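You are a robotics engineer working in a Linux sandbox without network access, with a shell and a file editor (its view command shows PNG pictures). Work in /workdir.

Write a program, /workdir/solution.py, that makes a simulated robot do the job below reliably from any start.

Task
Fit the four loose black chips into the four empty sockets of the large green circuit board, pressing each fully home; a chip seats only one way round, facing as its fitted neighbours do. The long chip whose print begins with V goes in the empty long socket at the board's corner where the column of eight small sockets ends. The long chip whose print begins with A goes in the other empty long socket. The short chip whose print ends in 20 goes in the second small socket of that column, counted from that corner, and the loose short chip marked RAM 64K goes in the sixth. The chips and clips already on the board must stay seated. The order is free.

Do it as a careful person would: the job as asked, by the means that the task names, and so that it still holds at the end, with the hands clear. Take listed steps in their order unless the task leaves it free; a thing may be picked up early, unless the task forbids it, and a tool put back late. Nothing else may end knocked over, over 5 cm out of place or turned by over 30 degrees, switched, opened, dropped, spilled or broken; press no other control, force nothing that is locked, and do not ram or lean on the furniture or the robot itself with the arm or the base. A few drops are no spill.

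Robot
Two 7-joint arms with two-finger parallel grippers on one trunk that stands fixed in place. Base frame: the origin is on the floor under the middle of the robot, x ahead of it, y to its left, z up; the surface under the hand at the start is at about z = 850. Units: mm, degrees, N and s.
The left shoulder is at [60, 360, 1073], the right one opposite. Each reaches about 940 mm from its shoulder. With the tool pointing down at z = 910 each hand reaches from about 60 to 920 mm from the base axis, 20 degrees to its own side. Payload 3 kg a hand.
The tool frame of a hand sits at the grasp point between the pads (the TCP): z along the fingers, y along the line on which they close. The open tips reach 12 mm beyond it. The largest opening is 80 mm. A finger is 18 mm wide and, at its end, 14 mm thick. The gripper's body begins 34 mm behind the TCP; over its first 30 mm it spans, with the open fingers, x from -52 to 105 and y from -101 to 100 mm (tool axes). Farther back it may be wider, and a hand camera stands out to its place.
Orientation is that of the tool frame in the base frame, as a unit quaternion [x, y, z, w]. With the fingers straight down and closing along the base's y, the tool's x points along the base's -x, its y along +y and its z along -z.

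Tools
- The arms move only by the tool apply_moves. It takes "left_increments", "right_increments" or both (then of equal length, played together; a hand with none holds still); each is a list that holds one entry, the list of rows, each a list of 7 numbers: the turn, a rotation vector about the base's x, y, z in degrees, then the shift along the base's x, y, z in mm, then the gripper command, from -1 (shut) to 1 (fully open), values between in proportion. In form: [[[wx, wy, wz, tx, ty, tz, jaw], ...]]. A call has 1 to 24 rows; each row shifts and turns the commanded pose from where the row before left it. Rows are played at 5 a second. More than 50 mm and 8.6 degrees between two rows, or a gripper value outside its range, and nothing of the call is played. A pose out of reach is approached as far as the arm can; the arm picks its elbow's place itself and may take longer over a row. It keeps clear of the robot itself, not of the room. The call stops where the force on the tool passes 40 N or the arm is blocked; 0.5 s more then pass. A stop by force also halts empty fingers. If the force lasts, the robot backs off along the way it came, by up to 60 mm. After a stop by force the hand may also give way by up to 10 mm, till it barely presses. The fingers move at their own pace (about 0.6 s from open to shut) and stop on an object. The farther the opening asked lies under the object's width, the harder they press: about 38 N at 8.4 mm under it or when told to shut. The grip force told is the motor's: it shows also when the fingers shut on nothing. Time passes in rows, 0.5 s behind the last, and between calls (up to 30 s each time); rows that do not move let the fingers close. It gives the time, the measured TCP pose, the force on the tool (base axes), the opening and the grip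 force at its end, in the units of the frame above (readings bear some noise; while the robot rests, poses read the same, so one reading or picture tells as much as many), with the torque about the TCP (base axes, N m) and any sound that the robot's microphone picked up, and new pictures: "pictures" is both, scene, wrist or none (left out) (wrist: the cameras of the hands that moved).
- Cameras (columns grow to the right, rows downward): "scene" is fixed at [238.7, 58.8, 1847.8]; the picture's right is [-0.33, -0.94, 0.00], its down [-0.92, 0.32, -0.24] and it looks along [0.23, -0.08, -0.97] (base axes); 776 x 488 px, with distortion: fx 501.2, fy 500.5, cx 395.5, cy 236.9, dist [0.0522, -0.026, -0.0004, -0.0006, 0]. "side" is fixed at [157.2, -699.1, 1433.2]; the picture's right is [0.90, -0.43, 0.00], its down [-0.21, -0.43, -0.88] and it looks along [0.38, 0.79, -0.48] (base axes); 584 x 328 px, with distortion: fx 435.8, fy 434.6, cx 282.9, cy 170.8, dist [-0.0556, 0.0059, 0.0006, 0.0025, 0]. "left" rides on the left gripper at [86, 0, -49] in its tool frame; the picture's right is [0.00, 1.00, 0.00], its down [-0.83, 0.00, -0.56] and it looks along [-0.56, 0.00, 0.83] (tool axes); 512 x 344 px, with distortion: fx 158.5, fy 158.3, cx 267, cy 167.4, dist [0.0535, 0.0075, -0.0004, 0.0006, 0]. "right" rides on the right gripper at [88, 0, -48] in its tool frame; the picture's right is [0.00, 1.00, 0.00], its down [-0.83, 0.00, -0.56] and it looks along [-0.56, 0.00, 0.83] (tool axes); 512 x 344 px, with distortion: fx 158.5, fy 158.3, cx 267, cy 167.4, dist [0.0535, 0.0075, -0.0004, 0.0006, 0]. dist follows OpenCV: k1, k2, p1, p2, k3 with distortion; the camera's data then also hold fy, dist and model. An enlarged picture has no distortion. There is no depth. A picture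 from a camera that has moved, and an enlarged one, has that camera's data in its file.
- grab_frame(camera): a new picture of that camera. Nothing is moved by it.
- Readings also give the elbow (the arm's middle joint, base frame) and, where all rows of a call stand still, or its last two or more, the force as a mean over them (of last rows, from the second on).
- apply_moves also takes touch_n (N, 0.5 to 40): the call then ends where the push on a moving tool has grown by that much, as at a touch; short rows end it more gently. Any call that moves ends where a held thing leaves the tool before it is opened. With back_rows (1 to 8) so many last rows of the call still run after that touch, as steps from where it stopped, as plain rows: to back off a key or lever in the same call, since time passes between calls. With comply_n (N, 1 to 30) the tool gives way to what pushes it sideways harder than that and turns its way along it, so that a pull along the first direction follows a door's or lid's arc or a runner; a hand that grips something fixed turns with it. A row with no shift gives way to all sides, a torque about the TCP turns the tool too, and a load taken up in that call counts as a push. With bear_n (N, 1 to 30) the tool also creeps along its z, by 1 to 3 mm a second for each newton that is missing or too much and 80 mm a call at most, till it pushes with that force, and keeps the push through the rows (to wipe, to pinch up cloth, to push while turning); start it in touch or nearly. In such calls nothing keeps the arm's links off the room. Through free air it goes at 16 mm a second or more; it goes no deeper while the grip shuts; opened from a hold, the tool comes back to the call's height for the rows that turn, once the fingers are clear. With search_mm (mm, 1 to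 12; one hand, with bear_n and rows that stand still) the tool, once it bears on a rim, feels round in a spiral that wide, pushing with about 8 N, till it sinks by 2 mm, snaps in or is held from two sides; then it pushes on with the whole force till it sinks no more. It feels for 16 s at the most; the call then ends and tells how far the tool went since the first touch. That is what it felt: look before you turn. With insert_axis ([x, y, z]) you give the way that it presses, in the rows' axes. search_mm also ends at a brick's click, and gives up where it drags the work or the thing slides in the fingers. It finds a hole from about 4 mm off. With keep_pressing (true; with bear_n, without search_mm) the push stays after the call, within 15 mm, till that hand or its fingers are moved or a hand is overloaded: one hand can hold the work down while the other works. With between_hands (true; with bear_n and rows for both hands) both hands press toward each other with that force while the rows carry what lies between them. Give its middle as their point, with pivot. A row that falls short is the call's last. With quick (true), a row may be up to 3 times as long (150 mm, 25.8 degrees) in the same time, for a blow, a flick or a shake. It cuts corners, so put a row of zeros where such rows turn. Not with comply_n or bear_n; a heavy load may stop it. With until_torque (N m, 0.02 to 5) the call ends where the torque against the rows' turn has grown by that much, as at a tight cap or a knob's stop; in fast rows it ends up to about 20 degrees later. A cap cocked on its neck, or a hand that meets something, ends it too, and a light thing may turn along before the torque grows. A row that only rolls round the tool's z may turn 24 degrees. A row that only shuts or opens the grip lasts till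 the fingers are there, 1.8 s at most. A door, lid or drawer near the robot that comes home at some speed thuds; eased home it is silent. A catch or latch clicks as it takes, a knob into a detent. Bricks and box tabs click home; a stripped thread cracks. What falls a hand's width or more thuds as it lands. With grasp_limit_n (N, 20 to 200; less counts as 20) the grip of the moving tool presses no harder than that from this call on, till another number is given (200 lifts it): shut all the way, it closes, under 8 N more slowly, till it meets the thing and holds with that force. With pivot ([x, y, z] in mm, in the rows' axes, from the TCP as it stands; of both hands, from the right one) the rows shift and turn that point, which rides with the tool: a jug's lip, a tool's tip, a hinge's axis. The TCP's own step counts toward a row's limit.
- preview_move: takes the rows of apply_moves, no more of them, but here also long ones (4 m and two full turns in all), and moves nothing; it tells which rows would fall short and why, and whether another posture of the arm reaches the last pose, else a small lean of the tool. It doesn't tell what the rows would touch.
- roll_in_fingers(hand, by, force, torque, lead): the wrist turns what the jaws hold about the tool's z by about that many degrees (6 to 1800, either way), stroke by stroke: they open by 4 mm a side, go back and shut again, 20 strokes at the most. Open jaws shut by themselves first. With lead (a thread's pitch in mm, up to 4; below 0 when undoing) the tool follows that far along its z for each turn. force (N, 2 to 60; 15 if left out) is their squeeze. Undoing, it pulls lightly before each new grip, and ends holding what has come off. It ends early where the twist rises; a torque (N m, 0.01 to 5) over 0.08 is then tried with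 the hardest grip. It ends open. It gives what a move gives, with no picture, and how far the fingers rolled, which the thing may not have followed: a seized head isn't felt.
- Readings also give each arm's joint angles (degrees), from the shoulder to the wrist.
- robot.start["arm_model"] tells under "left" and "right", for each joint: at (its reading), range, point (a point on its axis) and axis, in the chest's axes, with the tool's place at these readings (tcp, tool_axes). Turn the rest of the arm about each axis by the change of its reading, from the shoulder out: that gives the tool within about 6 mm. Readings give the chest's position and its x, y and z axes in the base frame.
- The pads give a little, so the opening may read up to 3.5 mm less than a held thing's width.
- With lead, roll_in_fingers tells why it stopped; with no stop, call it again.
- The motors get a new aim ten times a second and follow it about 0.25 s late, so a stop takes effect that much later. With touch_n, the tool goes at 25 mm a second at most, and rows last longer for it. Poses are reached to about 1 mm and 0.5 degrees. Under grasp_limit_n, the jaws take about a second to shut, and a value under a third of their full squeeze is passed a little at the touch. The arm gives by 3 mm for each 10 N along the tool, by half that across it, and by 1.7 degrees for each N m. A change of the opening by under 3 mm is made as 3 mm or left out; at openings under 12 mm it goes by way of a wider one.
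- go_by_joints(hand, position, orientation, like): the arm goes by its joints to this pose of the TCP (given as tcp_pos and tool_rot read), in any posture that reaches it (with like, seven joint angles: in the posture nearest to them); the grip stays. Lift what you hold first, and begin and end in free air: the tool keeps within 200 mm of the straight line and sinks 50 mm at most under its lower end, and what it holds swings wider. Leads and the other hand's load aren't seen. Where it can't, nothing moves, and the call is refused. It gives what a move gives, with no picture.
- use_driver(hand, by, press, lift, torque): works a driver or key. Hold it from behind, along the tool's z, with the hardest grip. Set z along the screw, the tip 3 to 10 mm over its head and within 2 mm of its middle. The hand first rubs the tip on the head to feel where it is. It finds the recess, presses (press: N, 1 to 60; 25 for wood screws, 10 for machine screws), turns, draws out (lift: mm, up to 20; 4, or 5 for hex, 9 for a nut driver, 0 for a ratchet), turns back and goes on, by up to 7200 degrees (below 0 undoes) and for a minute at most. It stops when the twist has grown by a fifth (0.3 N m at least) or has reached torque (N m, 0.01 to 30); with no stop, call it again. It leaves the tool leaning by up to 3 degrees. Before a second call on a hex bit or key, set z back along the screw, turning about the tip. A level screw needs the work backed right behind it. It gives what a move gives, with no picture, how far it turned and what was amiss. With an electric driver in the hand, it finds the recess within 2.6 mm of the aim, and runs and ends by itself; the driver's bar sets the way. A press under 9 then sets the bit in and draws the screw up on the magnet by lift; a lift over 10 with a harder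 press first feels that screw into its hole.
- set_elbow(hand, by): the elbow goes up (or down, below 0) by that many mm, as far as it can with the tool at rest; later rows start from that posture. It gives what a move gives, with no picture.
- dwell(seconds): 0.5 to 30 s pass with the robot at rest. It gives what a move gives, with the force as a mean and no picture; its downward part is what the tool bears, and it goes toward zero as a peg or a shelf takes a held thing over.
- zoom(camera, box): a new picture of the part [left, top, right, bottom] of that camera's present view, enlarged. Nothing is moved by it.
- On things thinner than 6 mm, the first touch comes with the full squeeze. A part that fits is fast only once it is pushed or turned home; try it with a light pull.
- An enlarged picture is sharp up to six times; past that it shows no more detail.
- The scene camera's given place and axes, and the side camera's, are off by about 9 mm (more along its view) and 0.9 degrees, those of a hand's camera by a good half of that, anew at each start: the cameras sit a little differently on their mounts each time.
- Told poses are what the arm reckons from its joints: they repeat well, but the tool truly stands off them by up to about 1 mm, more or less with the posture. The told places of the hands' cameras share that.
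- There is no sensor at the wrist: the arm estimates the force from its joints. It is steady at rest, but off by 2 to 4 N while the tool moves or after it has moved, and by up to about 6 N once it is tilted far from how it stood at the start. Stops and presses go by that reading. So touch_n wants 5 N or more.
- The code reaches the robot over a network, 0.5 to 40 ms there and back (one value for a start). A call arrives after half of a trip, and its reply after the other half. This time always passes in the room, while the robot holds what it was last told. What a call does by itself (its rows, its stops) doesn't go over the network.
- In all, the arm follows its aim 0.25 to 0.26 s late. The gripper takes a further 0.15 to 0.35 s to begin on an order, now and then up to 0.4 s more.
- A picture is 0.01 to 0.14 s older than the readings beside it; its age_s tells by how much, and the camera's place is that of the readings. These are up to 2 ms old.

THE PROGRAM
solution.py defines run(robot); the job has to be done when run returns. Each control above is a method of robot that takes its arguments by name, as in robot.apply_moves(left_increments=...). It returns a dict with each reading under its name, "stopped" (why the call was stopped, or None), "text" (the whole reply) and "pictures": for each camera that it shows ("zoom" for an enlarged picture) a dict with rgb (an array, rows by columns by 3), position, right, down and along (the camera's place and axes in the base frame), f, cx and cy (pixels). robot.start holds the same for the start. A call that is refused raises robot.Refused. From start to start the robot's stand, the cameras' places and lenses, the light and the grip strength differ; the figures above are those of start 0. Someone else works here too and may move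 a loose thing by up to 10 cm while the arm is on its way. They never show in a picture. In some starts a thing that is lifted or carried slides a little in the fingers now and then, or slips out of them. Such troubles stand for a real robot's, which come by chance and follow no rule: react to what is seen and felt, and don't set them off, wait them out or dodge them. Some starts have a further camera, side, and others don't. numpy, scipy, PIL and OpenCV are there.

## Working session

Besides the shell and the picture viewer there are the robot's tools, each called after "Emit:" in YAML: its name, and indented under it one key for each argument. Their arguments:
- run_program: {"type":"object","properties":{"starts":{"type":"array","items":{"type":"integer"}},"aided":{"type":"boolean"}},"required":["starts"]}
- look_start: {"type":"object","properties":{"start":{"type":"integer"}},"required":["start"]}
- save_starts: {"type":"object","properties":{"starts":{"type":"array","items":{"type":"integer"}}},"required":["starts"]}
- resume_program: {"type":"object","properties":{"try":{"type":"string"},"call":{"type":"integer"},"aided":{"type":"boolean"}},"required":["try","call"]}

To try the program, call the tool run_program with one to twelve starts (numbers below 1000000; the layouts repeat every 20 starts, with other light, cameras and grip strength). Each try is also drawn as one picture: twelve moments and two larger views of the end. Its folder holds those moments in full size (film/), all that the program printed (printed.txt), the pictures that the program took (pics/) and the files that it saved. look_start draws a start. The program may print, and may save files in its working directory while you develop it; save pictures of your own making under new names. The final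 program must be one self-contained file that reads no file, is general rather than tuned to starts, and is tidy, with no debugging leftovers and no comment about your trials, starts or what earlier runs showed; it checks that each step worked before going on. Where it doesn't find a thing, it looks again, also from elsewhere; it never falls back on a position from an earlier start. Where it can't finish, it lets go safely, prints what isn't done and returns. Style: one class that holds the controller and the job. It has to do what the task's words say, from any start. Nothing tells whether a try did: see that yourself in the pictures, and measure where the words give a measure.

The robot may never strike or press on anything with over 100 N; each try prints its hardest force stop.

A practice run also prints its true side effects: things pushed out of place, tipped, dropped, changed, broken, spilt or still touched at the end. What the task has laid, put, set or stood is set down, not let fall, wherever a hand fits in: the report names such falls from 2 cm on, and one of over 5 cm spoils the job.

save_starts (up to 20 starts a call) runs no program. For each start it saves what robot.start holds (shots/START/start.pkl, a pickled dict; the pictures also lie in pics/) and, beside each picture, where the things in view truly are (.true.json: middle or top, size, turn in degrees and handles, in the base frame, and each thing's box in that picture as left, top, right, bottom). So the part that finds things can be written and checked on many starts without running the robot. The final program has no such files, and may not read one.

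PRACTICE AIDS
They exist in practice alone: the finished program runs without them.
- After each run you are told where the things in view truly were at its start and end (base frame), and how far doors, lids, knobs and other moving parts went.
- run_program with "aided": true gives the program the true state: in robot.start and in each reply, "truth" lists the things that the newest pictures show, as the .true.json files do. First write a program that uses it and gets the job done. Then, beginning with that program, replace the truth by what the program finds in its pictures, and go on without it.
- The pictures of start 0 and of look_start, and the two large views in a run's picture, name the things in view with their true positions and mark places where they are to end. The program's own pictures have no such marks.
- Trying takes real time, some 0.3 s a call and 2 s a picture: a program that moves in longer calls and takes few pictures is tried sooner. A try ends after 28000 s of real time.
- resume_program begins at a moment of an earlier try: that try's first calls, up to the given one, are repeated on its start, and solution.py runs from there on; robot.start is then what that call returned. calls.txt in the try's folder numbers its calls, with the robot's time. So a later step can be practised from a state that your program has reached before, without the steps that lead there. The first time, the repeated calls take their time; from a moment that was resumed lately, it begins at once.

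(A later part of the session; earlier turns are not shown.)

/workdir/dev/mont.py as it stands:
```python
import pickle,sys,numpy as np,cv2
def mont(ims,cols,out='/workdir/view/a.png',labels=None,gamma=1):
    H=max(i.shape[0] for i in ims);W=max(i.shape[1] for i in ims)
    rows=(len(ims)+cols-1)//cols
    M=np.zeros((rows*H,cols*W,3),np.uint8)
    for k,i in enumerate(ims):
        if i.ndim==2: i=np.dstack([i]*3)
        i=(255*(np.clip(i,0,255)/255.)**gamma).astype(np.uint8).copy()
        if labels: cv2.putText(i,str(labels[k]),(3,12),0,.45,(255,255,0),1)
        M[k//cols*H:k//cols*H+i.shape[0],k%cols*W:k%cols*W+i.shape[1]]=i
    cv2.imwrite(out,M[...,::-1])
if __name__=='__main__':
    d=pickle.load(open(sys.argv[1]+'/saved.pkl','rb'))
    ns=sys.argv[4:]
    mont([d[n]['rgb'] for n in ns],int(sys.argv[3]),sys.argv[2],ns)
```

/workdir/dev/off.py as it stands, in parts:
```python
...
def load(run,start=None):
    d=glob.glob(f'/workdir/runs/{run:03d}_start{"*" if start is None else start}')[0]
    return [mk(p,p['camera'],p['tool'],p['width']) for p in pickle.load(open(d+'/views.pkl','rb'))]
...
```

Emit:
run_program:
  starts: [200,201,202,203,204,205,206,207,208,209,210,211]

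```text
start 200: the program ran to its end; ended at 325 s after 270 calls; force stops 0; side effects: none; picture: runs/030_start200/film.png
truly, at the start (base frame, mm): circuit board middle [693.0, -66.0, 865.0], turned -90.0 degrees; tester socket lever middle [585.0, 339.0, 901.0], turned to 0.0 degrees (shut 0.0, open 85.0); test key middle [592.0, 280.0, 878.0], slid to -0.0 (shut 0.0, open 2.0); block battery middle [670.0, 319.0, 888.0], turned -90.0 degrees; memory chip tester middle [618.0, 310.0, 872.0], turned -90.0 degrees; windowed chip middle [553.0, 428.0, 859.0], turned -92.0 degrees; windowed chip middle [591.0, 428.0, 859.0], turned -87.0 degrees; block battery middle [652.0, 386.0, 858.0], turned -6.0 degrees; chip tray middle [572.0, 450.0, 854.0], turned -90.0 degrees; eraser timer dial middle [724.0, 388.0, 884.0], turned to 0.0 degrees (shut 0.0, open 270.0); eraser start key middle [732.0, 434.0, 909.0], slid to -0.0 (shut 0.0, open 2.0); processor chip middle [622.0, -76.0, 861.0], turned -90.0 degrees; black banana plug middle [638.0, -395.0, 855.0], turned 82.0 degrees; red banana plug middle [566.0, -395.0, 855.0], turned 63.0 degrees; ultraviolet eraser middle [791.0, 434.0, 889.0], turned -90.0 degrees; spare memory chip middle [470.0, 150.0, 853.0], turned -90.0 degrees
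truly, at the end (base frame, mm): circuit board middle [694.0, -66.0, 865.0], turned -90.0 degrees; tester socket lever middle [585.0, 339.0, 901.0], turned to 0.0 degrees (shut 0.0, open 85.0); red test probe middle [534.0, -416.0, 856.0], turned -90.0 degrees; windowed chip middle [553.0, 428.0, 859.0], turned -92.0 degrees; red banana plug middle [566.0, -395.0, 855.0], turned 63.0 degrees; chip tray middle [572.0, 450.0, 854.0], turned -90.0 degrees; windowed chip middle [591.0, 428.0, 859.0], turned -87.0 degrees; black test probe middle [606.0, -416.0, 856.0], turned -90.0 degrees; test key middle [592.0, 280.0, 878.0], slid to -0.0 (shut 0.0, open 2.0); memory chip tester middle [618.0, 310.0, 872.0], turned -90.0 degrees; black banana plug middle [638.0, -395.0, 855.0], turned 82.0 degrees; block battery middle [652.0, 386.0, 858.0], turned -6.0 degrees; block battery middle [670.0, 319.0, 888.0], turned -90.0 degrees; flux brush middle [542.0, 650.0, 860.0], turned -86.0 degrees; battery cell middle [495.0, -650.0, 857.0], turned -82.0 degrees; eraser start key middle [732.0, 434.0, 909.0], slid to -0.0 (shut 0.0, open 2.0)
truly, parts that move: tester socket lever turns from 0 (shut) to 85 (open) degrees: 0 at the start, 0 to 0 on the way, 0 at the end; test key slides from 0 (shut) to 2 (open) mm: -0 at the start, -0 to -0 on the way, -0 at the end; eraser timer dial turns from 0 (shut) to 270 (open) degrees: 0 at the start, 0 to 0 on the way, 0 at the end; eraser start key slides from 0 (shut) to 2 (open) mm: -0 at the start, -0 to -0 on the way, -0 at the end; colour trimmer turns from 0 (shut) to 240 (open) degrees: 40 at the start, 40 to 40 on the way, 40 at the end; board power switch turns from 0 (shut) to 22 (open) degrees: -0 at the start, -0 to -0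 on the way, -0 at the end; channel switch slides from 0 (shut) to 4 (open) mm: 0 at the start, 0 to 0 on the way, 0 at the end

start 201: the program ran to its end; ended at 664 s after 657 calls; force stops 0; side effects: none; picture: runs/030_start201/film.png
truly, at the start (base frame, mm): circuit board middle [643.0, -116.0, 865.0], turned -90.0 degrees; block battery middle [620.0, 269.0, 888.0], turned -90.0 degrees; tester socket lever middle [535.0, 289.0, 901.0], turned to 0.0 degrees (shut 0.0, open 85.0); test key middle [542.0, 230.0, 878.0], slid to -0.0 (shut 0.0, open 2.0); eraser timer dial middle [674.0, 338.0, 884.0], turned to 0.0 degrees (shut 0.0, open 270.0); eraser start key middle [682.0, 384.0, 909.0], slid to -0.0 (shut 0.0, open 2.0); memory chip tester middle [568.0, 260.0, 872.0], turned -90.0 degrees; block battery middle [602.0, 336.0, 858.0], turned -6.0 degrees; ultraviolet eraser middle [741.0, 384.0, 889.0], turned -90.0 degrees; windowed chip middle [541.0, 378.0, 859.0], turned -87.0 degrees; processor chip middle [572.0, -126.0, 861.0], turned -90.0 degrees; windowed chip middle [503.0, 378.0, 859.0], turned -92.0 degrees; eraser drawer middle [716.0, 410.0, 869.0], slid to 0.0 (shut 0.0, open 85.0); jumper clip middle [761.0, 178.0, 855.0], turned -90.0 degrees; chip tray middle [522.0, 400.0, 854.0], turned -90.0 degrees; display chip middle [572.0, -63.0, 861.0], turned -90.0 degrees
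truly, at the end (base frame, mm): circuit board middle [644.0, -117.0, 865.0], turned -90.0 degrees; windowed chip middle [503.0, 378.0, 859.0], turned -92.0 degrees; red test probe middle [484.0, -466.0, 856.0], turned -90.0 degrees; tester socket lever middle [535.0, 289.0, 901.0], turned to 0.0 degrees (shut 0.0, open 85.0); red banana plug middle [516.0, -445.0, 855.0], turned 63.0 degrees; chip tray middle [522.0, 400.0, 854.0], turned -90.0 degrees; windowed chip middle [541.0, 378.0, 859.0], turned -87.0 degrees; black test probe middle [556.0, -466.0, 856.0], turned -90.0 degrees; black banana plug middle [588.0, -445.0, 855.0], turned 82.0 degrees; flux brush middle [492.0, 600.0, 860.0], turned -86.0 degrees; block battery middle [602.0, 336.0, 858.0], turned -6.0 degrees; eraser start key middle [682.0, 384.0, 909.0], slid to -0.0 (shut 0.0, open 2.0); cartridge middle [609.0, 523.0, 860.0], turned -85.0 degrees; test key middle [542.0, 230.0, 878.0], slid to -0.0 (shut 0.0, open 2.0); memory chip tester middle [568.0, 260.0, 872.0], turned -90.0 degrees; block battery middle [620.0, 269.0, 888.0], turned -90.0 degrees
truly, parts that move: tester socket lever turns from 0 (shut) to 85 (open) degrees: 0 at the start, 0 to 0 on the way, 0 at the end; test key slides from 0 (shut) to 2 (open) mm: -0 at the start, -0 to -0 on the way, -0 at the end; eraser timer dial turns from 0 (shut) to 270 (open) degrees: 0 at the start, 0 to 0 on the way, 0 at the end; eraser start key slides from 0 (shut) to 2 (open) mm: -0 at the start, -0 to -0 on the way, -0 at the end; eraser drawer slides from 0 (shut) to 85 (open) mm: 0 at the start, 0 to 0 on the way, 0 at the end; channel switch slides from 0 (shut) to 4 (open) mm: 0 at the start, 0 to 0 on the way, 0 at the end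; colour trimmer turns from 0 (shut) to 240 (open) degrees: 40 at the start, 40 to 40 on the way, 40 at the end; board power switch turns from 0 (shut) to 22 (open) degrees: -0 at the start, -0 to -0 on the way, -0 at the end
Not done: the chip marked "A" is not seated in its socket.

start 202: the program ran to its end; ended at 498 s after 361 calls; force stops 0; side effects: none; picture: runs/030_start202/film.png
truly, at the start (base frame, mm): circuit board middle [693.0, -116.0, 865.0], turned -90.0 degrees; tester socket lever middle [585.0, 289.0, 901.0], turned to 0.0 degrees (shut 0.0, open 85.0); test key middle [592.0, 230.0, 878.0], slid to -0.0 (shut 0.0, open 2.0); memory chip tester middle [618.0, 260.0, 872.0], turned -90.0 degrees; block battery middle [670.0, 269.0, 888.0], turned -90.0 degrees; processor chip middle [622.0, -126.0, 861.0], turned -90.0 degrees; spare memory chip middle [470.0, 100.0, 853.0], turned -90.0 degrees; red crocodile clip middle [712.0, -58.0, 886.0], turned -90.0 degrees; silicone work mat middle [738.0, -112.0, 852.0], turned -91.0 degrees; block battery middle [652.0, 336.0, 858.0], turned -6.0 degrees; colour trimmer middle [633.0, 44.0, 860.0], turned to 40.0 degrees (shut 0.0, open 240.0); display chip middle [622.0, -63.0, 861.0], turned -90.0 degrees; windowed chip middle [553.0, 378.0, 859.0], turned -92.0 degrees; black crocodile clip middle [798.0, -116.0, 864.0], turned -90.0 degrees; windowed chip middle [591.0, 378.0, 859.0], turned -87.0 degrees; U16 memory chip middle [654.0, 36.0, 861.0], turned -90.0 degrees
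truly, at the end (base frame, mm): circuit board middle [694.0, -117.0, 865.0], turned -90.0 degrees; red test probe middle [534.0, -466.0, 856.0], turned -90.0 degrees; windowed chip middle [553.0, 378.0, 859.0], turned -92.0 degrees; red banana plug middle [566.0, -445.0, 855.0], turned 63.0 degrees; tester socket lever middle [585.0, 289.0, 901.0], turned to 0.0 degrees (shut 0.0, open 85.0); chip tray middle [572.0, 400.0, 854.0], turned -90.0 degrees; windowed chip middle [591.0, 378.0, 859.0], turned -87.0 degrees; black test probe middle [606.0, -466.0, 856.0], turned -90.0 degrees; flux brush middle [542.0, 600.0, 860.0], turned -86.0 degrees; black banana plug middle [638.0, -445.0, 855.0], turned 82.0 degrees; test key middle [592.0, 230.0, 878.0], slid to -0.0 (shut 0.0, open 2.0); block battery middle [652.0, 336.0, 858.0], turned -6.0 degrees; memory chip tester middle [618.0, 260.0, 872.0], turned -90.0 degrees; cartridge middle [659.0, 523.0, 860.0], turned -85.0 degrees; block battery middle [670.0, 269.0, 888.0], turned -90.0 degrees; eraser start key middle [732.0, 384.0, 909.0], slid to -0.0 (shut 0.0, open 2.0)
truly, parts that move: tester socket lever turns from 0 (shut) to 85 (open) degrees: 0 at the start, 0 to 0 on the way, 0 at the end; test key slides from 0 (shut) to 2 (open) mm: -0 at the start, -0 to -0 on the way, -0 at the end; colour trimmer turns from 0 (shut) to 240 (open) degrees: 40 at the start, 40 to 40 on the way, 40 at the end; eraser start key slides from 0 (shut) to 2 (open) mm: -0 at the start, -0 to -0 on the way, -0 at the end; channel switch slides from 0 (shut) to 4 (open) mm: 0 at the start, 0 to 0 on the way, 0 at the end; board power switch turns from 0 (shut) to 22 (open) degrees: -0 at the start, -0 to -0 on the way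, -0 at the end

start 203: the program ran to its end; ended at 316 s after 242 calls; force stops 0; side effects: none; picture: runs/030_start203/film.png
truly, at the start (base frame, mm): circuit board middle [693.0, -66.0, 865.0], turned -90.0 degrees; test key middle [592.0, 280.0, 878.0], slid to -0.0 (shut 0.0, open 2.0); red banana plug middle [566.0, -395.0, 855.0], turned 63.0 degrees; black banana plug middle [638.0, -395.0, 855.0], turned 82.0 degrees; processor chip middle [622.0, -76.0, 861.0], turned -90.0 degrees; black test probe middle [606.0, -416.0, 856.0], turned -90.0 degrees; red test probe middle [534.0, -416.0, 856.0], turned -90.0 degrees; memory chip tester middle [618.0, 310.0, 872.0], turned -90.0 degrees; block battery middle [670.0, 319.0, 888.0], turned -90.0 degrees; spare memory chip middle [470.0, 150.0, 853.0], turned -90.0 degrees; brass wool tip cleaner middle [695.0, -422.0, 864.0], turned -90.0 degrees; reading glasses middle [794.0, -345.0, 858.0], turned -102.0 degrees; display chip middle [622.0, -13.0, 861.0], turned -90.0 degrees; colour trimmer middle [633.0, 94.0, 860.0], turned to 40.0 degrees (shut 0.0, open 240.0); sound chip middle [450.0, -50.0, 854.0], turned -90.0 degrees; U16 memory chip middle [654.0, 86.0, 861.0], turned -90.0 degrees
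truly, at the end (base frame, mm): circuit board middle [694.0, -67.0, 865.0], turned -90.0 degrees; red test probe middle [534.0, -416.0, 856.0], turned -90.0 degrees; windowed chip middle [553.0, 428.0, 859.0], turned -92.0 degrees; red banana plug middle [566.0, -395.0, 855.0], turned 63.0 degrees; chip tray middle [572.0, 450.0, 854.0], turned -90.0 degrees; windowed chip middle [591.0, 428.0, 859.0], turned -87.0 degrees; black test probe middle [606.0, -416.0, 856.0], turned -90.0 degrees; test key middle [592.0, 280.0, 878.0], slid to -0.0 (shut 0.0, open 2.0); memory chip tester middle [618.0, 310.0, 872.0], turned -90.0 degrees; black banana plug middle [638.0, -395.0, 855.0], turned 82.0 degrees; block battery middle [652.0, 386.0, 858.0], turned -6.0 degrees; block battery middle [670.0, 319.0, 888.0], turned -90.0 degrees; flux brush middle [542.0, 650.0, 860.0], turned -86.0 degrees; battery cell middle [495.0, -650.0, 857.0], turned -82.0 degrees; eraser start key middle [732.0, 434.0, 909.0], slid to -0.0 (shut 0.0, open 2.0); brass wool tip cleaner middle [695.0, -422.0, 864.0], turned -90.0 degrees
truly, parts that move: test key slides from 0 (shut) to 2 (open) mm: -0 at the start, -0 to -0 on the way, -0 at the end; colour trimmer turns from 0 (shut) to 240 (open) degrees: 40 at the start, 40 to 40 on the way, 40 at the end; tester socket lever turns from 0 (shut) to 85 (open) degrees: 0 at the start, 0 to 0 on the way, 0 at the end; eraser start key slides from 0 (shut) to 2 (open) mm: -0 at the start, -0 to -0 on the way, -0 at the end; board power switch turns from 0 (shut) to 22 (open) degrees: -0 at the start, -0 to -0 on the way, -0 at the end; channel switch slides from 0 (shut) to 4 (open) mm: 0 at the start, 0 to 0 on the way, 0 at the end

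start 204: the program ran to its end; ended at 217 s after 175 calls; force stops 0; side effects: none; picture: runs/030_start204/film.png
truly, at the start (base frame, mm): circuit board middle [643.0, -116.0, 865.0], turned -90.0 degrees; processor chip middle [572.0, -126.0, 861.0], turned -90.0 degrees; red crocodile clip middle [662.0, -57.0, 886.0], turned -90.0 degrees; silicone work mat middle [688.0, -112.0, 852.0], turned -91.0 degrees; black crocodile clip middle [748.0, -115.0, 864.0], turned -90.0 degrees; white charging cable middle [815.0, -247.0, 856.0]; reading glasses middle [744.0, -395.0, 858.0], turned -102.0 degrees; test key middle [542.0, 230.0, 878.0], slid to -0.0 (shut 0.0, open 2.0); display chip middle [572.0, -63.0, 861.0], turned -90.0 degrees; multimeter dial middle [905.0, -266.0, 936.0], turned to -0.0 degrees (shut 0.0, open 150.0); black banana plug middle [588.0, -445.0, 855.0], turned 82.0 degrees; head magnifier middle [820.0, -412.0, 868.0], turned -90.0 degrees; upper chip socket middle [837.0, -154.0, 859.0], turned -93.0 degrees; block battery middle [620.0, 270.0, 888.0], turned -90.0 degrees; chip socket middle [837.0, -154.0, 854.0], turned -93.0 degrees; brass wool tip cleaner middle [645.0, -472.0, 864.0], turned -90.0 degrees
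truly, at the end (base frame, mm): circuit board middle [645.0, -117.0, 865.0], turned -90.0 degrees; windowed chip middle [503.0, 378.0, 859.0], turned -92.0 degrees; red test probe middle [484.0, -466.0, 856.0], turned -90.0 degrees; tester socket lever middle [535.0, 290.0, 901.0], turned to 0.0 degrees (shut 0.0, open 85.0); red banana plug middle [516.0, -445.0, 855.0], turned 63.0 degrees; chip tray middle [522.0, 400.0, 854.0], turned -90.0 degrees; windowed chip middle [541.0, 378.0, 859.0], turned -87.0 degrees; black test probe middle [556.0, -466.0, 856.0], turned -90.0 degrees; black banana plug middle [588.0, -445.0, 855.0], turned 82.0 degrees; flux brush middle [492.0, 600.0, 860.0], turned -86.0 degrees; block battery middle [602.0, 336.0, 858.0], turned -6.0 degrees; eraser start key middle [682.0, 384.0, 909.0], slid to -0.0 (shut 0.0, open 2.0); cartridge middle [609.0, 523.0, 860.0], turned -85.0 degrees; test key middle [542.0, 230.0, 878.0], slid to -0.0 (shut 0.0, open 2.0); memory chip tester middle [568.0, 260.0, 872.0], turned -90.0 degrees; block battery middle [620.0, 270.0, 888.0], turned -90.0 degrees
truly, parts that move: test key slides from 0 (shut) to 2 (open) mm: -0 at the start, -0 to -0 on the way, -0 at the end; multimeter dial turns from 0 (shut) to 150 (open) degrees: -0 at the start, -0 to -0 on the way, -0 at the end; eraser start key slides from 0 (shut) to 2 (open) mm: -0 at the start, -0 to -0 on the way, -0 at the end; eraser timer dial turns from 0 (shut) to 270 (open) degrees: 0 at the start, 0 to 0 on the way, 0 at the end; tester socket lever turns from 0 (shut) to 85 (open) degrees: 0 at the start, 0 to 0 on the way, 0 at the end; channel switch slides from 0 (shut) to 4 (open) mm: 0 at the start, 0 to 0 on the way, 0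 at the end; colour trimmer turns from 0 (shut) to 240 (open) degrees: 40 at the start, 40 to 40 on the way, 40 at the end; board power switch turns from 0 (shut) to 22 (open) degrees: -0 at the start, -0 to -0 on the way, -0 at the end

start 205: the program ran to its end; ended at 216 s after 174 calls; force stops 0; side effects: none; picture: runs/030_start205/film.png
truly, at the start (base frame, mm): circuit board middle [693.0, -116.0, 865.0], turned -90.0 degrees; processor chip middle [622.0, -126.0, 861.0], turned -90.0 degrees; sound chip middle [450.0, -100.0, 854.0], turned -90.0 degrees; block battery middle [670.0, 270.0, 888.0], turned -90.0 degrees; display chip middle [622.0, -63.0, 861.0], turned -90.0 degrees; test key middle [592.0, 230.0, 878.0], slid to -0.0 (shut 0.0, open 2.0); memory chip tester middle [618.0, 260.0, 872.0], turned -90.0 degrees; eraser start key middle [732.0, 384.0, 909.0], slid to -0.0 (shut 0.0, open 2.0); eraser timer dial middle [724.0, 338.0, 884.0], turned to 0.0 degrees (shut 0.0, open 270.0); red crocodile clip middle [712.0, -57.0, 886.0], turned -90.0 degrees; block battery middle [652.0, 336.0, 858.0], turned -6.0 degrees; video chip middle [450.0, 0.0, 854.0], turned -90.0 degrees; red banana plug middle [566.0, -445.0, 855.0], turned 63.0 degrees; windowed chip middle [591.0, 378.0, 859.0], turned -87.0 degrees; silicone work mat middle [738.0, -112.0, 852.0], turned -91.0 degrees; windowed chip middle [553.0, 378.0, 859.0], turned -92.0 degrees
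truly, at the end (base frame, mm): circuit board middle [694.0, -117.0, 865.0], turned -90.0 degrees; red test probe middle [534.0, -466.0, 856.0], turned -90.0 degrees; windowed chip middle [553.0, 378.0, 859.0], turned -92.0 degrees; red banana plug middle [566.0, -445.0, 855.0], turned 63.0 degrees; tester socket lever middle [585.0, 290.0, 901.0], turned to 0.0 degrees (shut 0.0, open 85.0); chip tray middle [572.0, 400.0, 854.0], turned -90.0 degrees; windowed chip middle [591.0, 378.0, 859.0], turned -87.0 degrees; black test probe middle [606.0, -466.0, 856.0], turned -90.0 degrees; flux brush middle [542.0, 600.0, 860.0], turned -86.0 degrees; black banana plug middle [638.0, -445.0, 855.0], turned 82.0 degrees; block battery middle [652.0, 336.0, 858.0], turned -6.0 degrees; test key middle [592.0, 230.0, 878.0], slid to -0.0 (shut 0.0, open 2.0); memory chip tester middle [618.0, 260.0, 872.0], turned -90.0 degrees; cartridge middle [659.0, 523.0, 860.0], turned -85.0 degrees; block battery middle [670.0, 270.0, 888.0], turned -90.0 degrees; eraser start key middle [732.0, 384.0, 909.0], slid to -0.0 (shut 0.0, open 2.0)
truly, parts that move: test key slides from 0 (shut) to 2 (open) mm: -0 at the start, -0 to -0 on the way, -0 at the end; eraser start key slides from 0 (shut) to 2 (open) mm: -0 at the start, -0 to -0 on the way, -0 at the end; eraser timer dial turns from 0 (shut) to 270 (open) degrees: 0 at the start, 0 to 0 on the way, 0 at the end; tester socket lever turns from 0 (shut) to 85 (open) degrees: 0 at the start, 0 to 0 on the way, 0 at the end; channel switch slides from 0 (shut) to 4 (open) mm: 0 at the start, 0 to 0 on the way, 0 at the end; colour trimmer turns from 0 (shut) to 240 (open) degrees: 40 at the start, 40 to 40 on the way, 40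 at the end; board power switch turns from 0 (shut) to 22 (open) degrees: -0 at the start, -0 to -0 on the way, -0 at the end

start 206: the program ran to its end; ended at 275 s after 214 calls; force stops 0; side effects: none; picture: runs/030_start206/film.png
truly, at the start (base frame, mm): circuit board middle [693.0, -66.0, 865.0], turned -90.0 degrees; tester socket lever middle [585.0, 340.0, 901.0], turned to 0.0 degrees (shut 0.0, open 85.0); test key middle [592.0, 280.0, 878.0], slid to -0.0 (shut 0.0, open 2.0); memory chip tester middle [618.0, 310.0, 872.0], turned -90.0 degrees; block battery middle [670.0, 320.0, 888.0], turned -90.0 degrees; windowed chip middle [553.0, 428.0, 859.0], turned -92.0 degrees; windowed chip middle [591.0, 428.0, 859.0], turned -87.0 degrees; block battery middle [652.0, 386.0, 858.0], turned -6.0 degrees; chip tray middle [572.0, 450.0, 854.0], turned -90.0 degrees; spare memory chip middle [470.0, 150.0, 853.0], turned -90.0 degrees; eraser timer dial middle [724.0, 388.0, 884.0], turned to 0.0 degrees (shut 0.0, open 270.0); eraser start key middle [732.0, 434.0, 909.0], slid to -0.0 (shut 0.0, open 2.0); processor chip middle [622.0, -76.0, 861.0], turned -90.0 degrees; colour trimmer middle [633.0, 95.0, 860.0], turned to 40.0 degrees (shut 0.0, open 240.0); sound chip middle [450.0, -50.0, 854.0], turned -90.0 degrees; U16 memory chip middle [654.0, 86.0, 861.0], turned -90.0 degrees
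truly, at the end (base frame, mm): circuit board middle [695.0, -66.0, 865.0], turned -90.0 degrees; tester socket lever middle [585.0, 340.0, 901.0], turned to 0.0 degrees (shut 0.0, open 85.0); red test probe middle [534.0, -416.0, 856.0], turned -90.0 degrees; windowed chip middle [553.0, 428.0, 859.0], turned -92.0 degrees; red banana plug middle [566.0, -395.0, 855.0], turned 63.0 degrees; chip tray middle [572.0, 450.0, 854.0], turned -90.0 degrees; windowed chip middle [591.0, 428.0, 859.0], turned -87.0 degrees; black test probe middle [606.0, -416.0, 856.0], turned -90.0 degrees; test key middle [592.0, 280.0, 878.0], slid to -0.0 (shut 0.0, open 2.0); memory chip tester middle [618.0, 310.0, 872.0], turned -90.0 degrees; black banana plug middle [638.0, -395.0, 855.0], turned 82.0 degrees; block battery middle [652.0, 386.0, 858.0], turned -6.0 degrees; block battery middle [670.0, 320.0, 888.0], turned -90.0 degrees; flux brush middle [542.0, 650.0, 860.0], turned -86.0 degrees; battery cell middle [495.0, -650.0, 857.0], turned -82.0 degrees; eraser start key middle [732.0, 434.0, 909.0], slid to -0.0 (shut 0.0, open 2.0)
truly, parts that move: tester socket lever turns from 0 (shut) to 85 (open) degrees: 0 at the start, 0 to 0 on the way, 0 at the end; test key slides from 0 (shut) to 2 (open) mm: -0 at the start, -0 to -0 on the way, -0 at the end; eraser timer dial turns from 0 (shut) to 270 (open) degrees: 0 at the start, 0 to 0 on the way, 0 at the end; eraser start key slides from 0 (shut) to 2 (open) mm: -0 at the start, -0 to -0 on the way, -0 at the end; colour trimmer turns from 0 (shut) to 240 (open) degrees: 40 at the start, 40 to 40 on the way, 40 at the end; channel switch slides from 0 (shut) to 4 (open) mm: 0 at the start, 0 to 0 on the way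, 0 at the end; board power switch turns from 0 (shut) to 22 (open) degrees: -0 at the start, -0 to -0 on the way, -0 at the end

start 207: the program ran to its end; ended at 212 s after 184 calls; force stops 0; side effects: none; picture: runs/030_start207/film.png
truly, at the start (base frame, mm): circuit board middle [643.0, -116.0, 865.0], turned -90.0 degrees; tester socket lever middle [535.0, 289.0, 901.0], turned to 0.0 degrees (shut 0.0, open 85.0); test key middle [542.0, 230.0, 878.0], slid to -0.0 (shut 0.0, open 2.0); block battery middle [620.0, 269.0, 888.0], turned -90.0 degrees; memory chip tester middle [568.0, 260.0, 872.0], turned -90.0 degrees; processor chip middle [572.0, -126.0, 861.0], turned -90.0 degrees; block battery middle [602.0, 336.0, 858.0], turned -6.0 degrees; windowed chip middle [503.0, 378.0, 859.0], turned -92.0 degrees; windowed chip middle [541.0, 378.0, 859.0], turned -87.0 degrees; eraser timer dial middle [674.0, 338.0, 884.0], turned to 0.0 degrees (shut 0.0, open 270.0); chip tray middle [522.0, 400.0, 854.0], turned -90.0 degrees; eraser start key middle [682.0, 384.0, 909.0], slid to -0.0 (shut 0.0, open 2.0); red crocodile clip middle [662.0, -58.0, 886.0], turned -90.0 degrees; display chip middle [572.0, -63.0, 861.0], turned -90.0 degrees; black banana plug middle [588.0, -445.0, 855.0], turned 82.0 degrees; silicone work mat middle [688.0, -112.0, 852.0], turned -91.0 degrees
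truly, at the end (base frame, mm): circuit board middle [644.0, -117.0, 865.0], turned -90.0 degrees; windowed chip middle [503.0, 378.0, 859.0], turned -92.0 degrees; tester socket lever middle [535.0, 289.0, 901.0], turned to 0.0 degrees (shut 0.0, open 85.0); red test probe middle [484.0, -466.0, 856.0], turned -90.0 degrees; red banana plug middle [516.0, -445.0, 855.0], turned 63.0 degrees; chip tray middle [522.0, 400.0, 854.0], turned -90.0 degrees; windowed chip middle [541.0, 378.0, 859.0], turned -87.0 degrees; black test probe middle [556.0, -466.0, 856.0], turned -90.0 degrees; black banana plug middle [588.0, -445.0, 855.0], turned 82.0 degrees; flux brush middle [492.0, 600.0, 860.0], turned -86.0 degrees; block battery middle [602.0, 336.0, 858.0], turned -6.0 degrees; eraser start key middle [682.0, 384.0, 909.0], slid to -0.0 (shut 0.0, open 2.0); cartridge middle [609.0, 523.0, 860.0], turned -85.0 degrees; test key middle [542.0, 230.0, 878.0], slid to -0.0 (shut 0.0, open 2.0); memory chip tester middle [568.0, 260.0, 872.0], turned -90.0 degrees; block battery middle [620.0, 269.0, 888.0], turned -90.0 degrees
truly, parts that move: tester socket lever turns from 0 (shut) to 85 (open) degrees: 0 at the start, 0 to 0 on the way, 0 at the end; test key slides from 0 (shut) to 2 (open) mm: -0 at the start, -0 to -0 on the way, -0 at the end; eraser timer dial turns from 0 (shut) to 270 (open) degrees: 0 at the start, 0 to 0 on the way, 0 at the end; eraser start key slides from 0 (shut) to 2 (open) mm: -0 at the start, -0 to -0 on the way, -0 at the end; channel switch slides from 0 (shut) to 4 (open) mm: 0 at the start, 0 to 0 on the way, 0 at the end; colour trimmer turns from 0 (shut) to 240 (open) degrees: 40 at the start, 40 to 40 on the way, 40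 at the end; board power switch turns from 0 (shut) to 22 (open) degrees: -0 at the start, -0 to -0 on the way, -0 at the end

start 208: the program ran to its end; ended at 291 s after 251 calls; force stops 0; side effects: none; picture: runs/030_start208/film.png
truly, at the start (base frame, mm): circuit board middle [693.0, -116.0, 865.0], turned -90.0 degrees; tester socket lever middle [585.0, 289.0, 901.0], turned to 0.0 degrees (shut 0.0, open 85.0); test key middle [592.0, 230.0, 878.0], slid to -0.0 (shut 0.0, open 2.0); block battery middle [670.0, 269.0, 888.0], turned -90.0 degrees; memory chip tester middle [618.0, 260.0, 872.0], turned -90.0 degrees; processor chip middle [622.0, -126.0, 861.0], turned -90.0 degrees; sound chip middle [450.0, -100.0, 854.0], turned -90.0 degrees; block battery middle [652.0, 336.0, 858.0], turned -6.0 degrees; windowed chip middle [553.0, 378.0, 859.0], turned -92.0 degrees; windowed chip middle [591.0, 378.0, 859.0], turned -87.0 degrees; eraser timer dial middle [724.0, 338.0, 884.0], turned to 0.0 degrees (shut 0.0, open 270.0); display chip middle [622.0, -63.0, 861.0], turned -90.0 degrees; spare memory chip middle [470.0, 100.0, 853.0], turned -90.0 degrees; chip tray middle [572.0, 400.0, 854.0], turned -90.0 degrees; eraser start key middle [732.0, 384.0, 909.0], slid to -0.0 (shut 0.0, open 2.0); colour trimmer middle [633.0, 44.0, 860.0], turned to 40.0 degrees (shut 0.0, open 240.0)
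truly, at the end (base frame, mm): circuit board middle [695.0, -117.0, 865.0], turned -90.0 degrees; red test probe middle [534.0, -466.0, 856.0], turned -90.0 degrees; windowed chip middle [553.0, 378.0, 859.0], turned -92.0 degrees; tester socket lever middle [585.0, 289.0, 901.0], turned to 0.0 degrees (shut 0.0, open 85.0); red banana plug middle [566.0, -445.0, 855.0], turned 63.0 degrees; chip tray middle [572.0, 400.0, 854.0], turned -90.0 degrees; windowed chip middle [591.0, 378.0, 859.0], turned -87.0 degrees; black test probe middle [606.0, -466.0, 856.0], turned -90.0 degrees; flux brush middle [542.0, 600.0, 860.0], turned -86.0 degrees; black banana plug middle [638.0, -445.0, 855.0], turned 82.0 degrees; test key middle [592.0, 230.0, 878.0], slid to -0.0 (shut 0.0, open 2.0); block battery middle [652.0, 336.0, 858.0], turned -6.0 degrees; memory chip tester middle [618.0, 260.0, 872.0], turned -90.0 degrees; cartridge middle [659.0, 523.0, 860.0], turned -85.0 degrees; block battery middle [670.0, 269.0, 888.0], turned -90.0 degrees; eraser start key middle [732.0, 384.0, 909.0], slid to -0.0 (shut 0.0, open 2.0)
truly, parts that move: tester socket lever turns from 0 (shut) to 85 (open) degrees: 0 at the start, 0 to 0 on the way, 0 at the end; test key slides from 0 (shut) to 2 (open) mm: -0 at the start, -0 to -0 on the way, -0 at the end; eraser timer dial turns from 0 (shut) to 270 (open) degrees: 0 at the start, 0 to 0 on the way, 0 at the end; eraser start key slides from 0 (shut) to 2 (open) mm: -0 at the start, -0 to -0 on the way, -0 at the end; colour trimmer turns from 0 (shut) to 240 (open) degrees: 40 at the start, 40 to 40 on the way, 40 at the end; channel switch slides from 0 (shut) to 4 (open) mm: 0 at the start, 0 to 0 on the way, 0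 at the end; board power switch turns from 0 (shut) to 22 (open) degrees: -0 at the start, -0 to -0 on the way, -0 at the end; multimeter dial turns from 0 (shut) to 150 (open) degrees: -0 at the start, -0 to -0 on the way, -0 at the end

start 209: the program ran to its end; ended at 212 s after 174 calls; force stops 0; side effects: none; picture: runs/030_start209/film.png
truly, at the start (base frame, mm): circuit board middle [693.0, -66.0, 865.0], turned -90.0 degrees; test key middle [592.0, 280.0, 878.0], slid to -0.0 (shut 0.0, open 2.0); block battery middle [670.0, 319.0, 888.0], turned -90.0 degrees; memory chip tester middle [618.0, 310.0, 872.0], turned -90.0 degrees; processor chip middle [622.0, -76.0, 861.0], turned -90.0 degrees; block battery middle [652.0, 386.0, 858.0], turned -6.0 degrees; eraser timer dial middle [724.0, 388.0, 884.0], turned to 0.0 degrees (shut 0.0, open 270.0); eraser start key middle [732.0, 434.0, 909.0], slid to -0.0 (shut 0.0, open 2.0); windowed chip middle [591.0, 428.0, 859.0], turned -87.0 degrees; windowed chip middle [553.0, 428.0, 859.0], turned -92.0 degrees; chip tray middle [572.0, 450.0, 854.0], turned -90.0 degrees; sound chip middle [450.0, -50.0, 854.0], turned -90.0 degrees; display chip middle [622.0, -13.0, 861.0], turned -90.0 degrees; red banana plug middle [566.0, -395.0, 855.0], turned 63.0 degrees; red crocodile clip middle [712.0, -8.0, 886.0], turned -90.0 degrees; ultraviolet eraser middle [791.0, 434.0, 889.0], turned -90.0 degrees
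truly, at the end (base frame, mm): circuit board middle [694.0, -67.0, 865.0], turned -90.0 degrees; red test probe middle [534.0, -416.0, 856.0], turned -90.0 degrees; windowed chip middle [553.0, 428.0, 859.0], turned -92.0 degrees; red banana plug middle [566.0, -395.0, 855.0], turned 63.0 degrees; chip tray middle [572.0, 450.0, 854.0], turned -90.0 degrees; windowed chip middle [591.0, 428.0, 859.0], turned -87.0 degrees; black test probe middle [606.0, -416.0, 856.0], turned -90.0 degrees; test key middle [592.0, 280.0, 878.0], slid to -0.0 (shut 0.0, open 2.0); memory chip tester middle [618.0, 310.0, 872.0], turned -90.0 degrees; black banana plug middle [638.0, -395.0, 855.0], turned 82.0 degrees; block battery middle [652.0, 386.0, 858.0], turned -6.0 degrees; block battery middle [670.0, 319.0, 888.0], turned -90.0 degrees; flux brush middle [542.0, 650.0, 860.0], turned -86.0 degrees; battery cell middle [495.0, -650.0, 857.0], turned -82.0 degrees; eraser start key middle [732.0, 434.0, 909.0], slid to -0.0 (shut 0.0, open 2.0); brass wool tip cleaner middle [695.0, -422.0, 864.0], turned -90.0 degrees
truly, parts that move: test key slides from 0 (shut) to 2 (open) mm: -0 at the start, -0 to -0 on the way, -0 at the end; eraser timer dial turns from 0 (shut) to 270 (open) degrees: 0 at the start, 0 to 0 on the way, 0 at the end; eraser start key slides from 0 (shut) to 2 (open) mm: -0 at the start, -0 to -0 on the way, -0 at the end; tester socket lever turns from 0 (shut) to 85 (open) degrees: 0 at the start, 0 to 0 on the way, 0 at the end; colour trimmer turns from 0 (shut) to 240 (open) degrees: 40 at the start, 40 to 40 on the way, 40 at the end; board power switch turns from 0 (shut) to 22 (open) degrees: -0 at the start, -0 to -0 on the way, -0 at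 the end; channel switch slides from 0 (shut) to 4 (open) mm: 0 at the start, 0 to 0 on the way, 0 at the end

start 210: the program ran to its end; ended at 210 s after 174 calls; force stops 0; side effects: none; picture: runs/030_start210/film.png
truly, at the start (base frame, mm): circuit board middle [643.0, -116.0, 865.0], turned -90.0 degrees; processor chip middle [572.0, -126.0, 861.0], turned -90.0 degrees; red crocodile clip middle [662.0, -58.0, 886.0], turned -90.0 degrees; tester socket lever middle [535.0, 289.0, 901.0], turned to 0.0 degrees (shut 0.0, open 85.0); silicone work mat middle [688.0, -112.0, 852.0], turned -91.0 degrees; display chip middle [572.0, -63.0, 861.0], turned -90.0 degrees; black crocodile clip middle [748.0, -116.0, 864.0], turned -90.0 degrees; test key middle [542.0, 230.0, 878.0], slid to -0.0 (shut 0.0, open 2.0); block battery middle [620.0, 269.0, 888.0], turned -90.0 degrees; memory chip tester middle [568.0, 260.0, 872.0], turned -90.0 degrees; white charging cable middle [815.0, -247.0, 856.0]; eraser start key middle [682.0, 384.0, 909.0], slid to -0.0 (shut 0.0, open 2.0); block battery middle [602.0, 336.0, 858.0], turned -6.0 degrees; eraser timer dial middle [674.0, 338.0, 884.0], turned to 0.0 degrees (shut 0.0, open 270.0); reading glasses middle [744.0, -395.0, 858.0], turned -102.0 degrees; windowed chip middle [541.0, 378.0, 859.0], turned -87.0 degrees
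truly, at the end (base frame, mm): circuit board middle [644.0, -117.0, 865.0], turned -90.0 degrees; windowed chip middle [503.0, 378.0, 859.0], turned -92.0 degrees; red test probe middle [484.0, -466.0, 856.0], turned -90.0 degrees; tester socket lever middle [535.0, 289.0, 901.0], turned to 0.0 degrees (shut 0.0, open 85.0); red banana plug middle [516.0, -445.0, 855.0], turned 63.0 degrees; chip tray middle [522.0, 400.0, 854.0], turned -90.0 degrees; windowed chip middle [541.0, 378.0, 859.0], turned -87.0 degrees; black test probe middle [556.0, -466.0, 856.0], turned -90.0 degrees; black banana plug middle [588.0, -445.0, 855.0], turned 82.0 degrees; flux brush middle [492.0, 600.0, 860.0], turned -86.0 degrees; block battery middle [602.0, 336.0, 858.0], turned -6.0 degrees; eraser start key middle [682.0, 384.0, 909.0], slid to -0.0 (shut 0.0, open 2.0); cartridge middle [609.0, 523.0, 860.0], turned -85.0 degrees; test key middle [542.0, 230.0, 878.0], slid to -0.0 (shut 0.0, open 2.0); memory chip tester middle [568.0, 260.0, 872.0], turned -90.0 degrees; block battery middle [620.0, 269.0, 888.0], turned -90.0 degrees
truly, parts that move: tester socket lever turns from 0 (shut) to 85 (open) degrees: 0 at the start, 0 to 0 on the way, 0 at the end; test key slides from 0 (shut) to 2 (open) mm: -0 at the start, -0 to -0 on the way, -0 at the end; eraser start key slides from 0 (shut) to 2 (open) mm: -0 at the start, -0 to -0 on the way, -0 at the end; eraser timer dial turns from 0 (shut) to 270 (open) degrees: 0 at the start, 0 to 0 on the way, 0 at the end; channel switch slides from 0 (shut) to 4 (open) mm: 0 at the start, 0 to 0 on the way, 0 at the end; colour trimmer turns from 0 (shut) to 240 (open) degrees: 40 at the start, 40 to 40 on the way, 40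 at the end; board power switch turns from 0 (shut) to 22 (open) degrees: -0 at the start, -0 to -0 on the way, -0 at the end

start 211: the program ran to its end; ended at 210 s after 174 calls; force stops 0; side effects: none; picture: runs/030_start211/film.png
truly, at the start (base frame, mm): circuit board middle [693.0, -116.0, 865.0], turned -90.0 degrees; processor chip middle [622.0, -126.0, 861.0], turned -90.0 degrees; red banana plug middle [566.0, -445.0, 855.0], turned 63.0 degrees; tester socket lever middle [585.0, 289.0, 901.0], turned to 0.0 degrees (shut 0.0, open 85.0); black banana plug middle [638.0, -445.0, 855.0], turned 82.0 degrees; test key middle [592.0, 230.0, 878.0], slid to -0.0 (shut 0.0, open 2.0); black test probe middle [606.0, -466.0, 856.0], turned -90.0 degrees; red test probe middle [534.0, -466.0, 856.0], turned -90.0 degrees; spare memory chip middle [470.0, 100.0, 853.0], turned -90.0 degrees; display chip middle [622.0, -63.0, 861.0], turned -90.0 degrees; brass wool tip cleaner middle [695.0, -472.0, 864.0], turned -90.0 degrees; sound chip middle [450.0, -100.0, 854.0], turned -90.0 degrees; memory chip tester middle [618.0, 260.0, 872.0], turned -90.0 degrees; red crocodile clip middle [712.0, -58.0, 886.0], turned -90.0 degrees; block battery middle [670.0, 269.0, 888.0], turned -90.0 degrees; silicone work mat middle [738.0, -112.0, 852.0], turned -91.0 degrees
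truly, at the end (base frame, mm): circuit board middle [695.0, -117.0, 865.0], turned -90.0 degrees; red test probe middle [534.0, -466.0, 856.0], turned -90.0 degrees; windowed chip middle [553.0, 378.0, 859.0], turned -92.0 degrees; red banana plug middle [566.0, -445.0, 855.0], turned 63.0 degrees; tester socket lever middle [585.0, 289.0, 901.0], turned to 0.0 degrees (shut 0.0, open 85.0); chip tray middle [572.0, 400.0, 854.0], turned -90.0 degrees; windowed chip middle [591.0, 378.0, 859.0], turned -87.0 degrees; black test probe middle [606.0, -466.0, 856.0], turned -90.0 degrees; flux brush middle [542.0, 600.0, 860.0], turned -86.0 degrees; black banana plug middle [638.0, -445.0, 855.0], turned 82.0 degrees; test key middle [592.0, 230.0, 878.0], slid to -0.0 (shut 0.0, open 2.0); block battery middle [652.0, 336.0, 858.0], turned -6.0 degrees; memory chip tester middle [618.0, 260.0, 872.0], turned -90.0 degrees; cartridge middle [659.0, 523.0, 860.0], turned -85.0 degrees; block battery middle [670.0, 269.0, 888.0], turned -90.0 degrees; eraser start key middle [732.0, 384.0, 909.0], slid to -0.0 (shut 0.0, open 2.0)
truly, parts that move: tester socket lever turns from 0 (shut) to 85 (open) degrees: 0 at the start, 0 to 0 on the way, 0 at the end; test key slides from 0 (shut) to 2 (open) mm: -0 at the start, -0 to -0 on the way, -0 at the end; eraser start key slides from 0 (shut) to 2 (open) mm: -0 at the start, -0 to -0 on the way, -0 at the end; channel switch slides from 0 (shut) to 4 (open) mm: 0 at the start, 0 to 0 on the way, 0 at the end; colour trimmer turns from 0 (shut) to 240 (open) degrees: 40 at the start, 40 to 40 on the way, 40 at the end; board power switch turns from 0 (shut) to 22 (open) degrees: -0 at the start, -0 to -0 on the way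, -0 at the end
```

```bash
cd /workdir; cp solution.py dev/final_v4.py; ls runs/030_start201/pics/*.png | wc -l; f=$(ls runs/030_start201/pics/*zoom*.json | sed -n 60p); echo $f; cat $f | tr -d ' \n' | cut -c1-600
```

```text
472
runs/030_start201/pics/129_zoom.json
{"position":[614.1,34.8,959.8],"right":[-0.0114,0.9999,-0.0014],"down":[0.8282,0.0102,0.5603],"along":[0.5603,0.0053,-0.8283],"f":945.8,"cx":276.8,"cy":198.9,"age_s":0.045}
```

View /workdir/runs/030_start201/film.png

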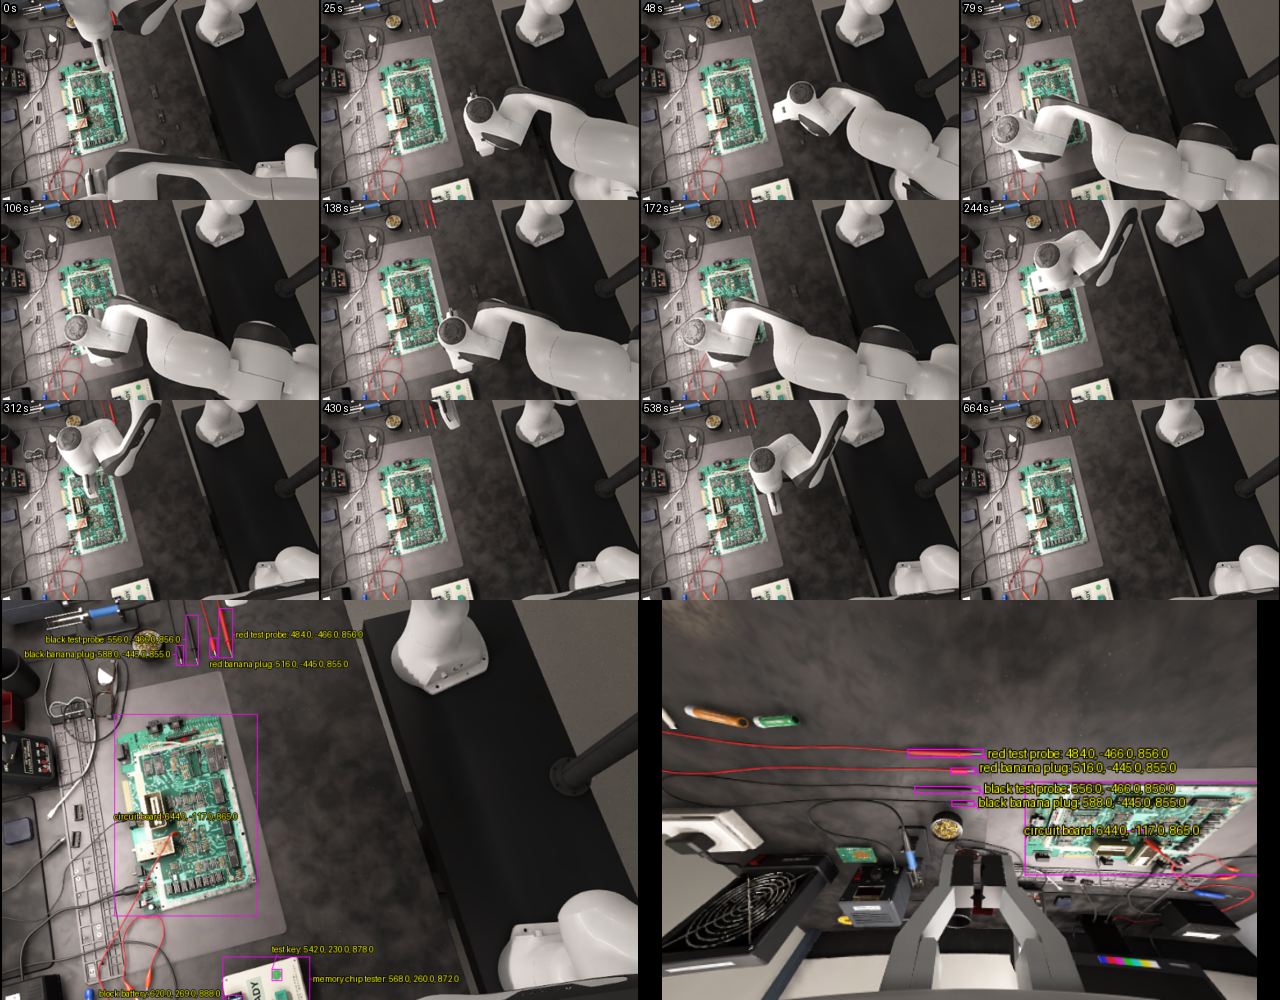

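```bash
cd /workdir; cat > dev/pics.py <<'E'
# helpers for runs without a log: the pictures that the program took, with robot time and where they aim
import glob,json,numpy as np,cv2,sys
sys.path.insert(0,'/workdir/dev')
from mont import mont
def pics(run,start):
    d=f'/workdir/runs/{run:03d}_start{start}'
    calls=[l.split() for l in open(d+'/calls.txt')]; shots=[c for c in calls if c[3] in('zoom','grab_frame')]
    out=[]
    for f in sorted(glob.glob(d+'/pics/*.json')):
        n=int(f.split('/')[-1].split('_')[0])
        if n==0 or 'true' in f: continue
        j=json.load(open(f)); R=np.array([j['right'],j['down'],j['along']]).T; p=np.array(j['position'])
        r=R@[(256-j['cx'])/j['f'],(172-j['cy'])/j['f'],1]
        out.append(dict(j,n=n,call=int(shots[n-1][0]),t=float(shots[n-1][1]),R=R,p=p,aim=(p+r*(862-p[2])/r[2])[:2],file=f[:-4]+'png'))
    return out
def im(p): return cv2.imread(p['file'])[...,::-1]
E
python - <<'E'
exec(open('/workdir/dev/pics.py').read())
P=[p for p in pics(30,201) if p['t']>180 and p['p'][2]<1020]
print(' '.join(f"{p['n']}:c{p['call']}:{p['t']:.0f}s({p['aim'][0]:.0f},{p['aim'][1]:.0f})z{p['p'][2]:.0f}" for p in P))
E
```

```text
Traceback (most recent call last):
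  File "<stdin>", line 2, in <module>
  File "<string>", line 14, in pics
IndexError: list index out of range
```

```bash
cd /workdir; sed -i "s/shots=\[c for c in calls if c\[3\] in('zoom','grab_frame')\]/shots=calls/" dev/pics.py; python - <<'E'
exec(open('/workdir/dev/pics.py').read())
P=[p for p in pics(30,201) if p['t']>180 and p['p'][2]<1020]
print(' '.join(f"{p['n']}:{p['t']:.0f}s({p['aim'][0]:.0f},{p['aim'][1]:.0f})z{p['p'][2]:.0f}" for p in P))
E
```

```text
Traceback (most recent call last):
  File "<stdin>", line 2, in <module>
  File "<string>", line 14, in pics
IndexError: list index out of range
```

```bash
cd /workdir; wc -l runs/030_start201/calls.txt; tail -2 runs/030_start201/calls.txt; grep -c "zoom\|grab" runs/030_start201/calls.txt; ls runs/030_start201/pics/*.png | sed 's/.*\///' | sed -n '3,9p;470,472p' | tr '\n' ' '; awk 'NF<4' runs/030_start201/calls.txt | head -3
```

```text
657 runs/030_start201/calls.txt
656 657.3 s zoom
657 663.8 s apply_moves
468
000_scene.png 000_side.png 002_zoom.png 003_zoom.png 006_zoom.png 007_zoom.png 009_scene.png 698_zoom.png 699_zoom.png 700_zoom.png 
```

```bash
cd /workdir; sed -i "s/shots=calls/shots=[c for c in calls if c[3] in('zoom','grab_frame')]/; s/shots\[n-1\]/shots[len(out)]/g" dev/pics.py; python - <<'E'
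exec(open('/workdir/dev/pics.py').read())
P=[p for p in pics(30,201) if p['t']>180 and p['p'][2]<1020]
print(' '.join(f"{p['call']}:{p['t']:.0f}s({p['aim'][0]:.0f},{p['aim'][1]:.0f})z{p['p'][2]:.0f}" for p in P))
Q=[p for p in P if p['t']>215][:12]
mont([cv2.resize(im(p),None,fx=.62,fy=.62,interpolation=cv2.INTER_AREA) for p in Q],4,labels=[f"{p['call']} {p['t']:.0f}s" for p in Q],gamma=.7)
E
```

```text
169:182s(600,-200)z959 171:184s(570,-201)z975 173:186s(572,-135)z978 175:189s(396,-109)z969 176:189s(397,-104)z969 179:193s(397,-111)z914 182:196s(397,-88)z935 184:199s(512,-184)z934 185:199s(607,-200)z934 205:213s(559,-192)z975 207:215s(558,-192)z975 209:244s(565,-202)z982 210:244s(566,-196)z982 211:244s(570,-200)z982 215:251s(563,-213)z926 217:252s(564,-213)z931 235:278s(397,-100)z972 236:278s(398,-105)z973 239:286s(603,-202)z958 241:289s(396,-109)z970 242:289s(397,-104)z970 245:293s(397,-113)z914 248:296s(396,-90)z934 250:299s(512,-184)z934 251:300s(607,-201)z934 271:312s(578,-194)z975 273:314s(577,-193)z975 274:339s(570,-188)z975 278:345s(566,-189)z919 280:347s(566,-189)z924 303:392s(397,-100)z969 305:394s(398,-99)z968 307:399s(398,-99)z969 309:401s(395,-100)z969 486:536s(397,-100)z969 488:538s(398,-99)z968 490:543s(398,-99)z968 492:545s(395,-100)z969
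```

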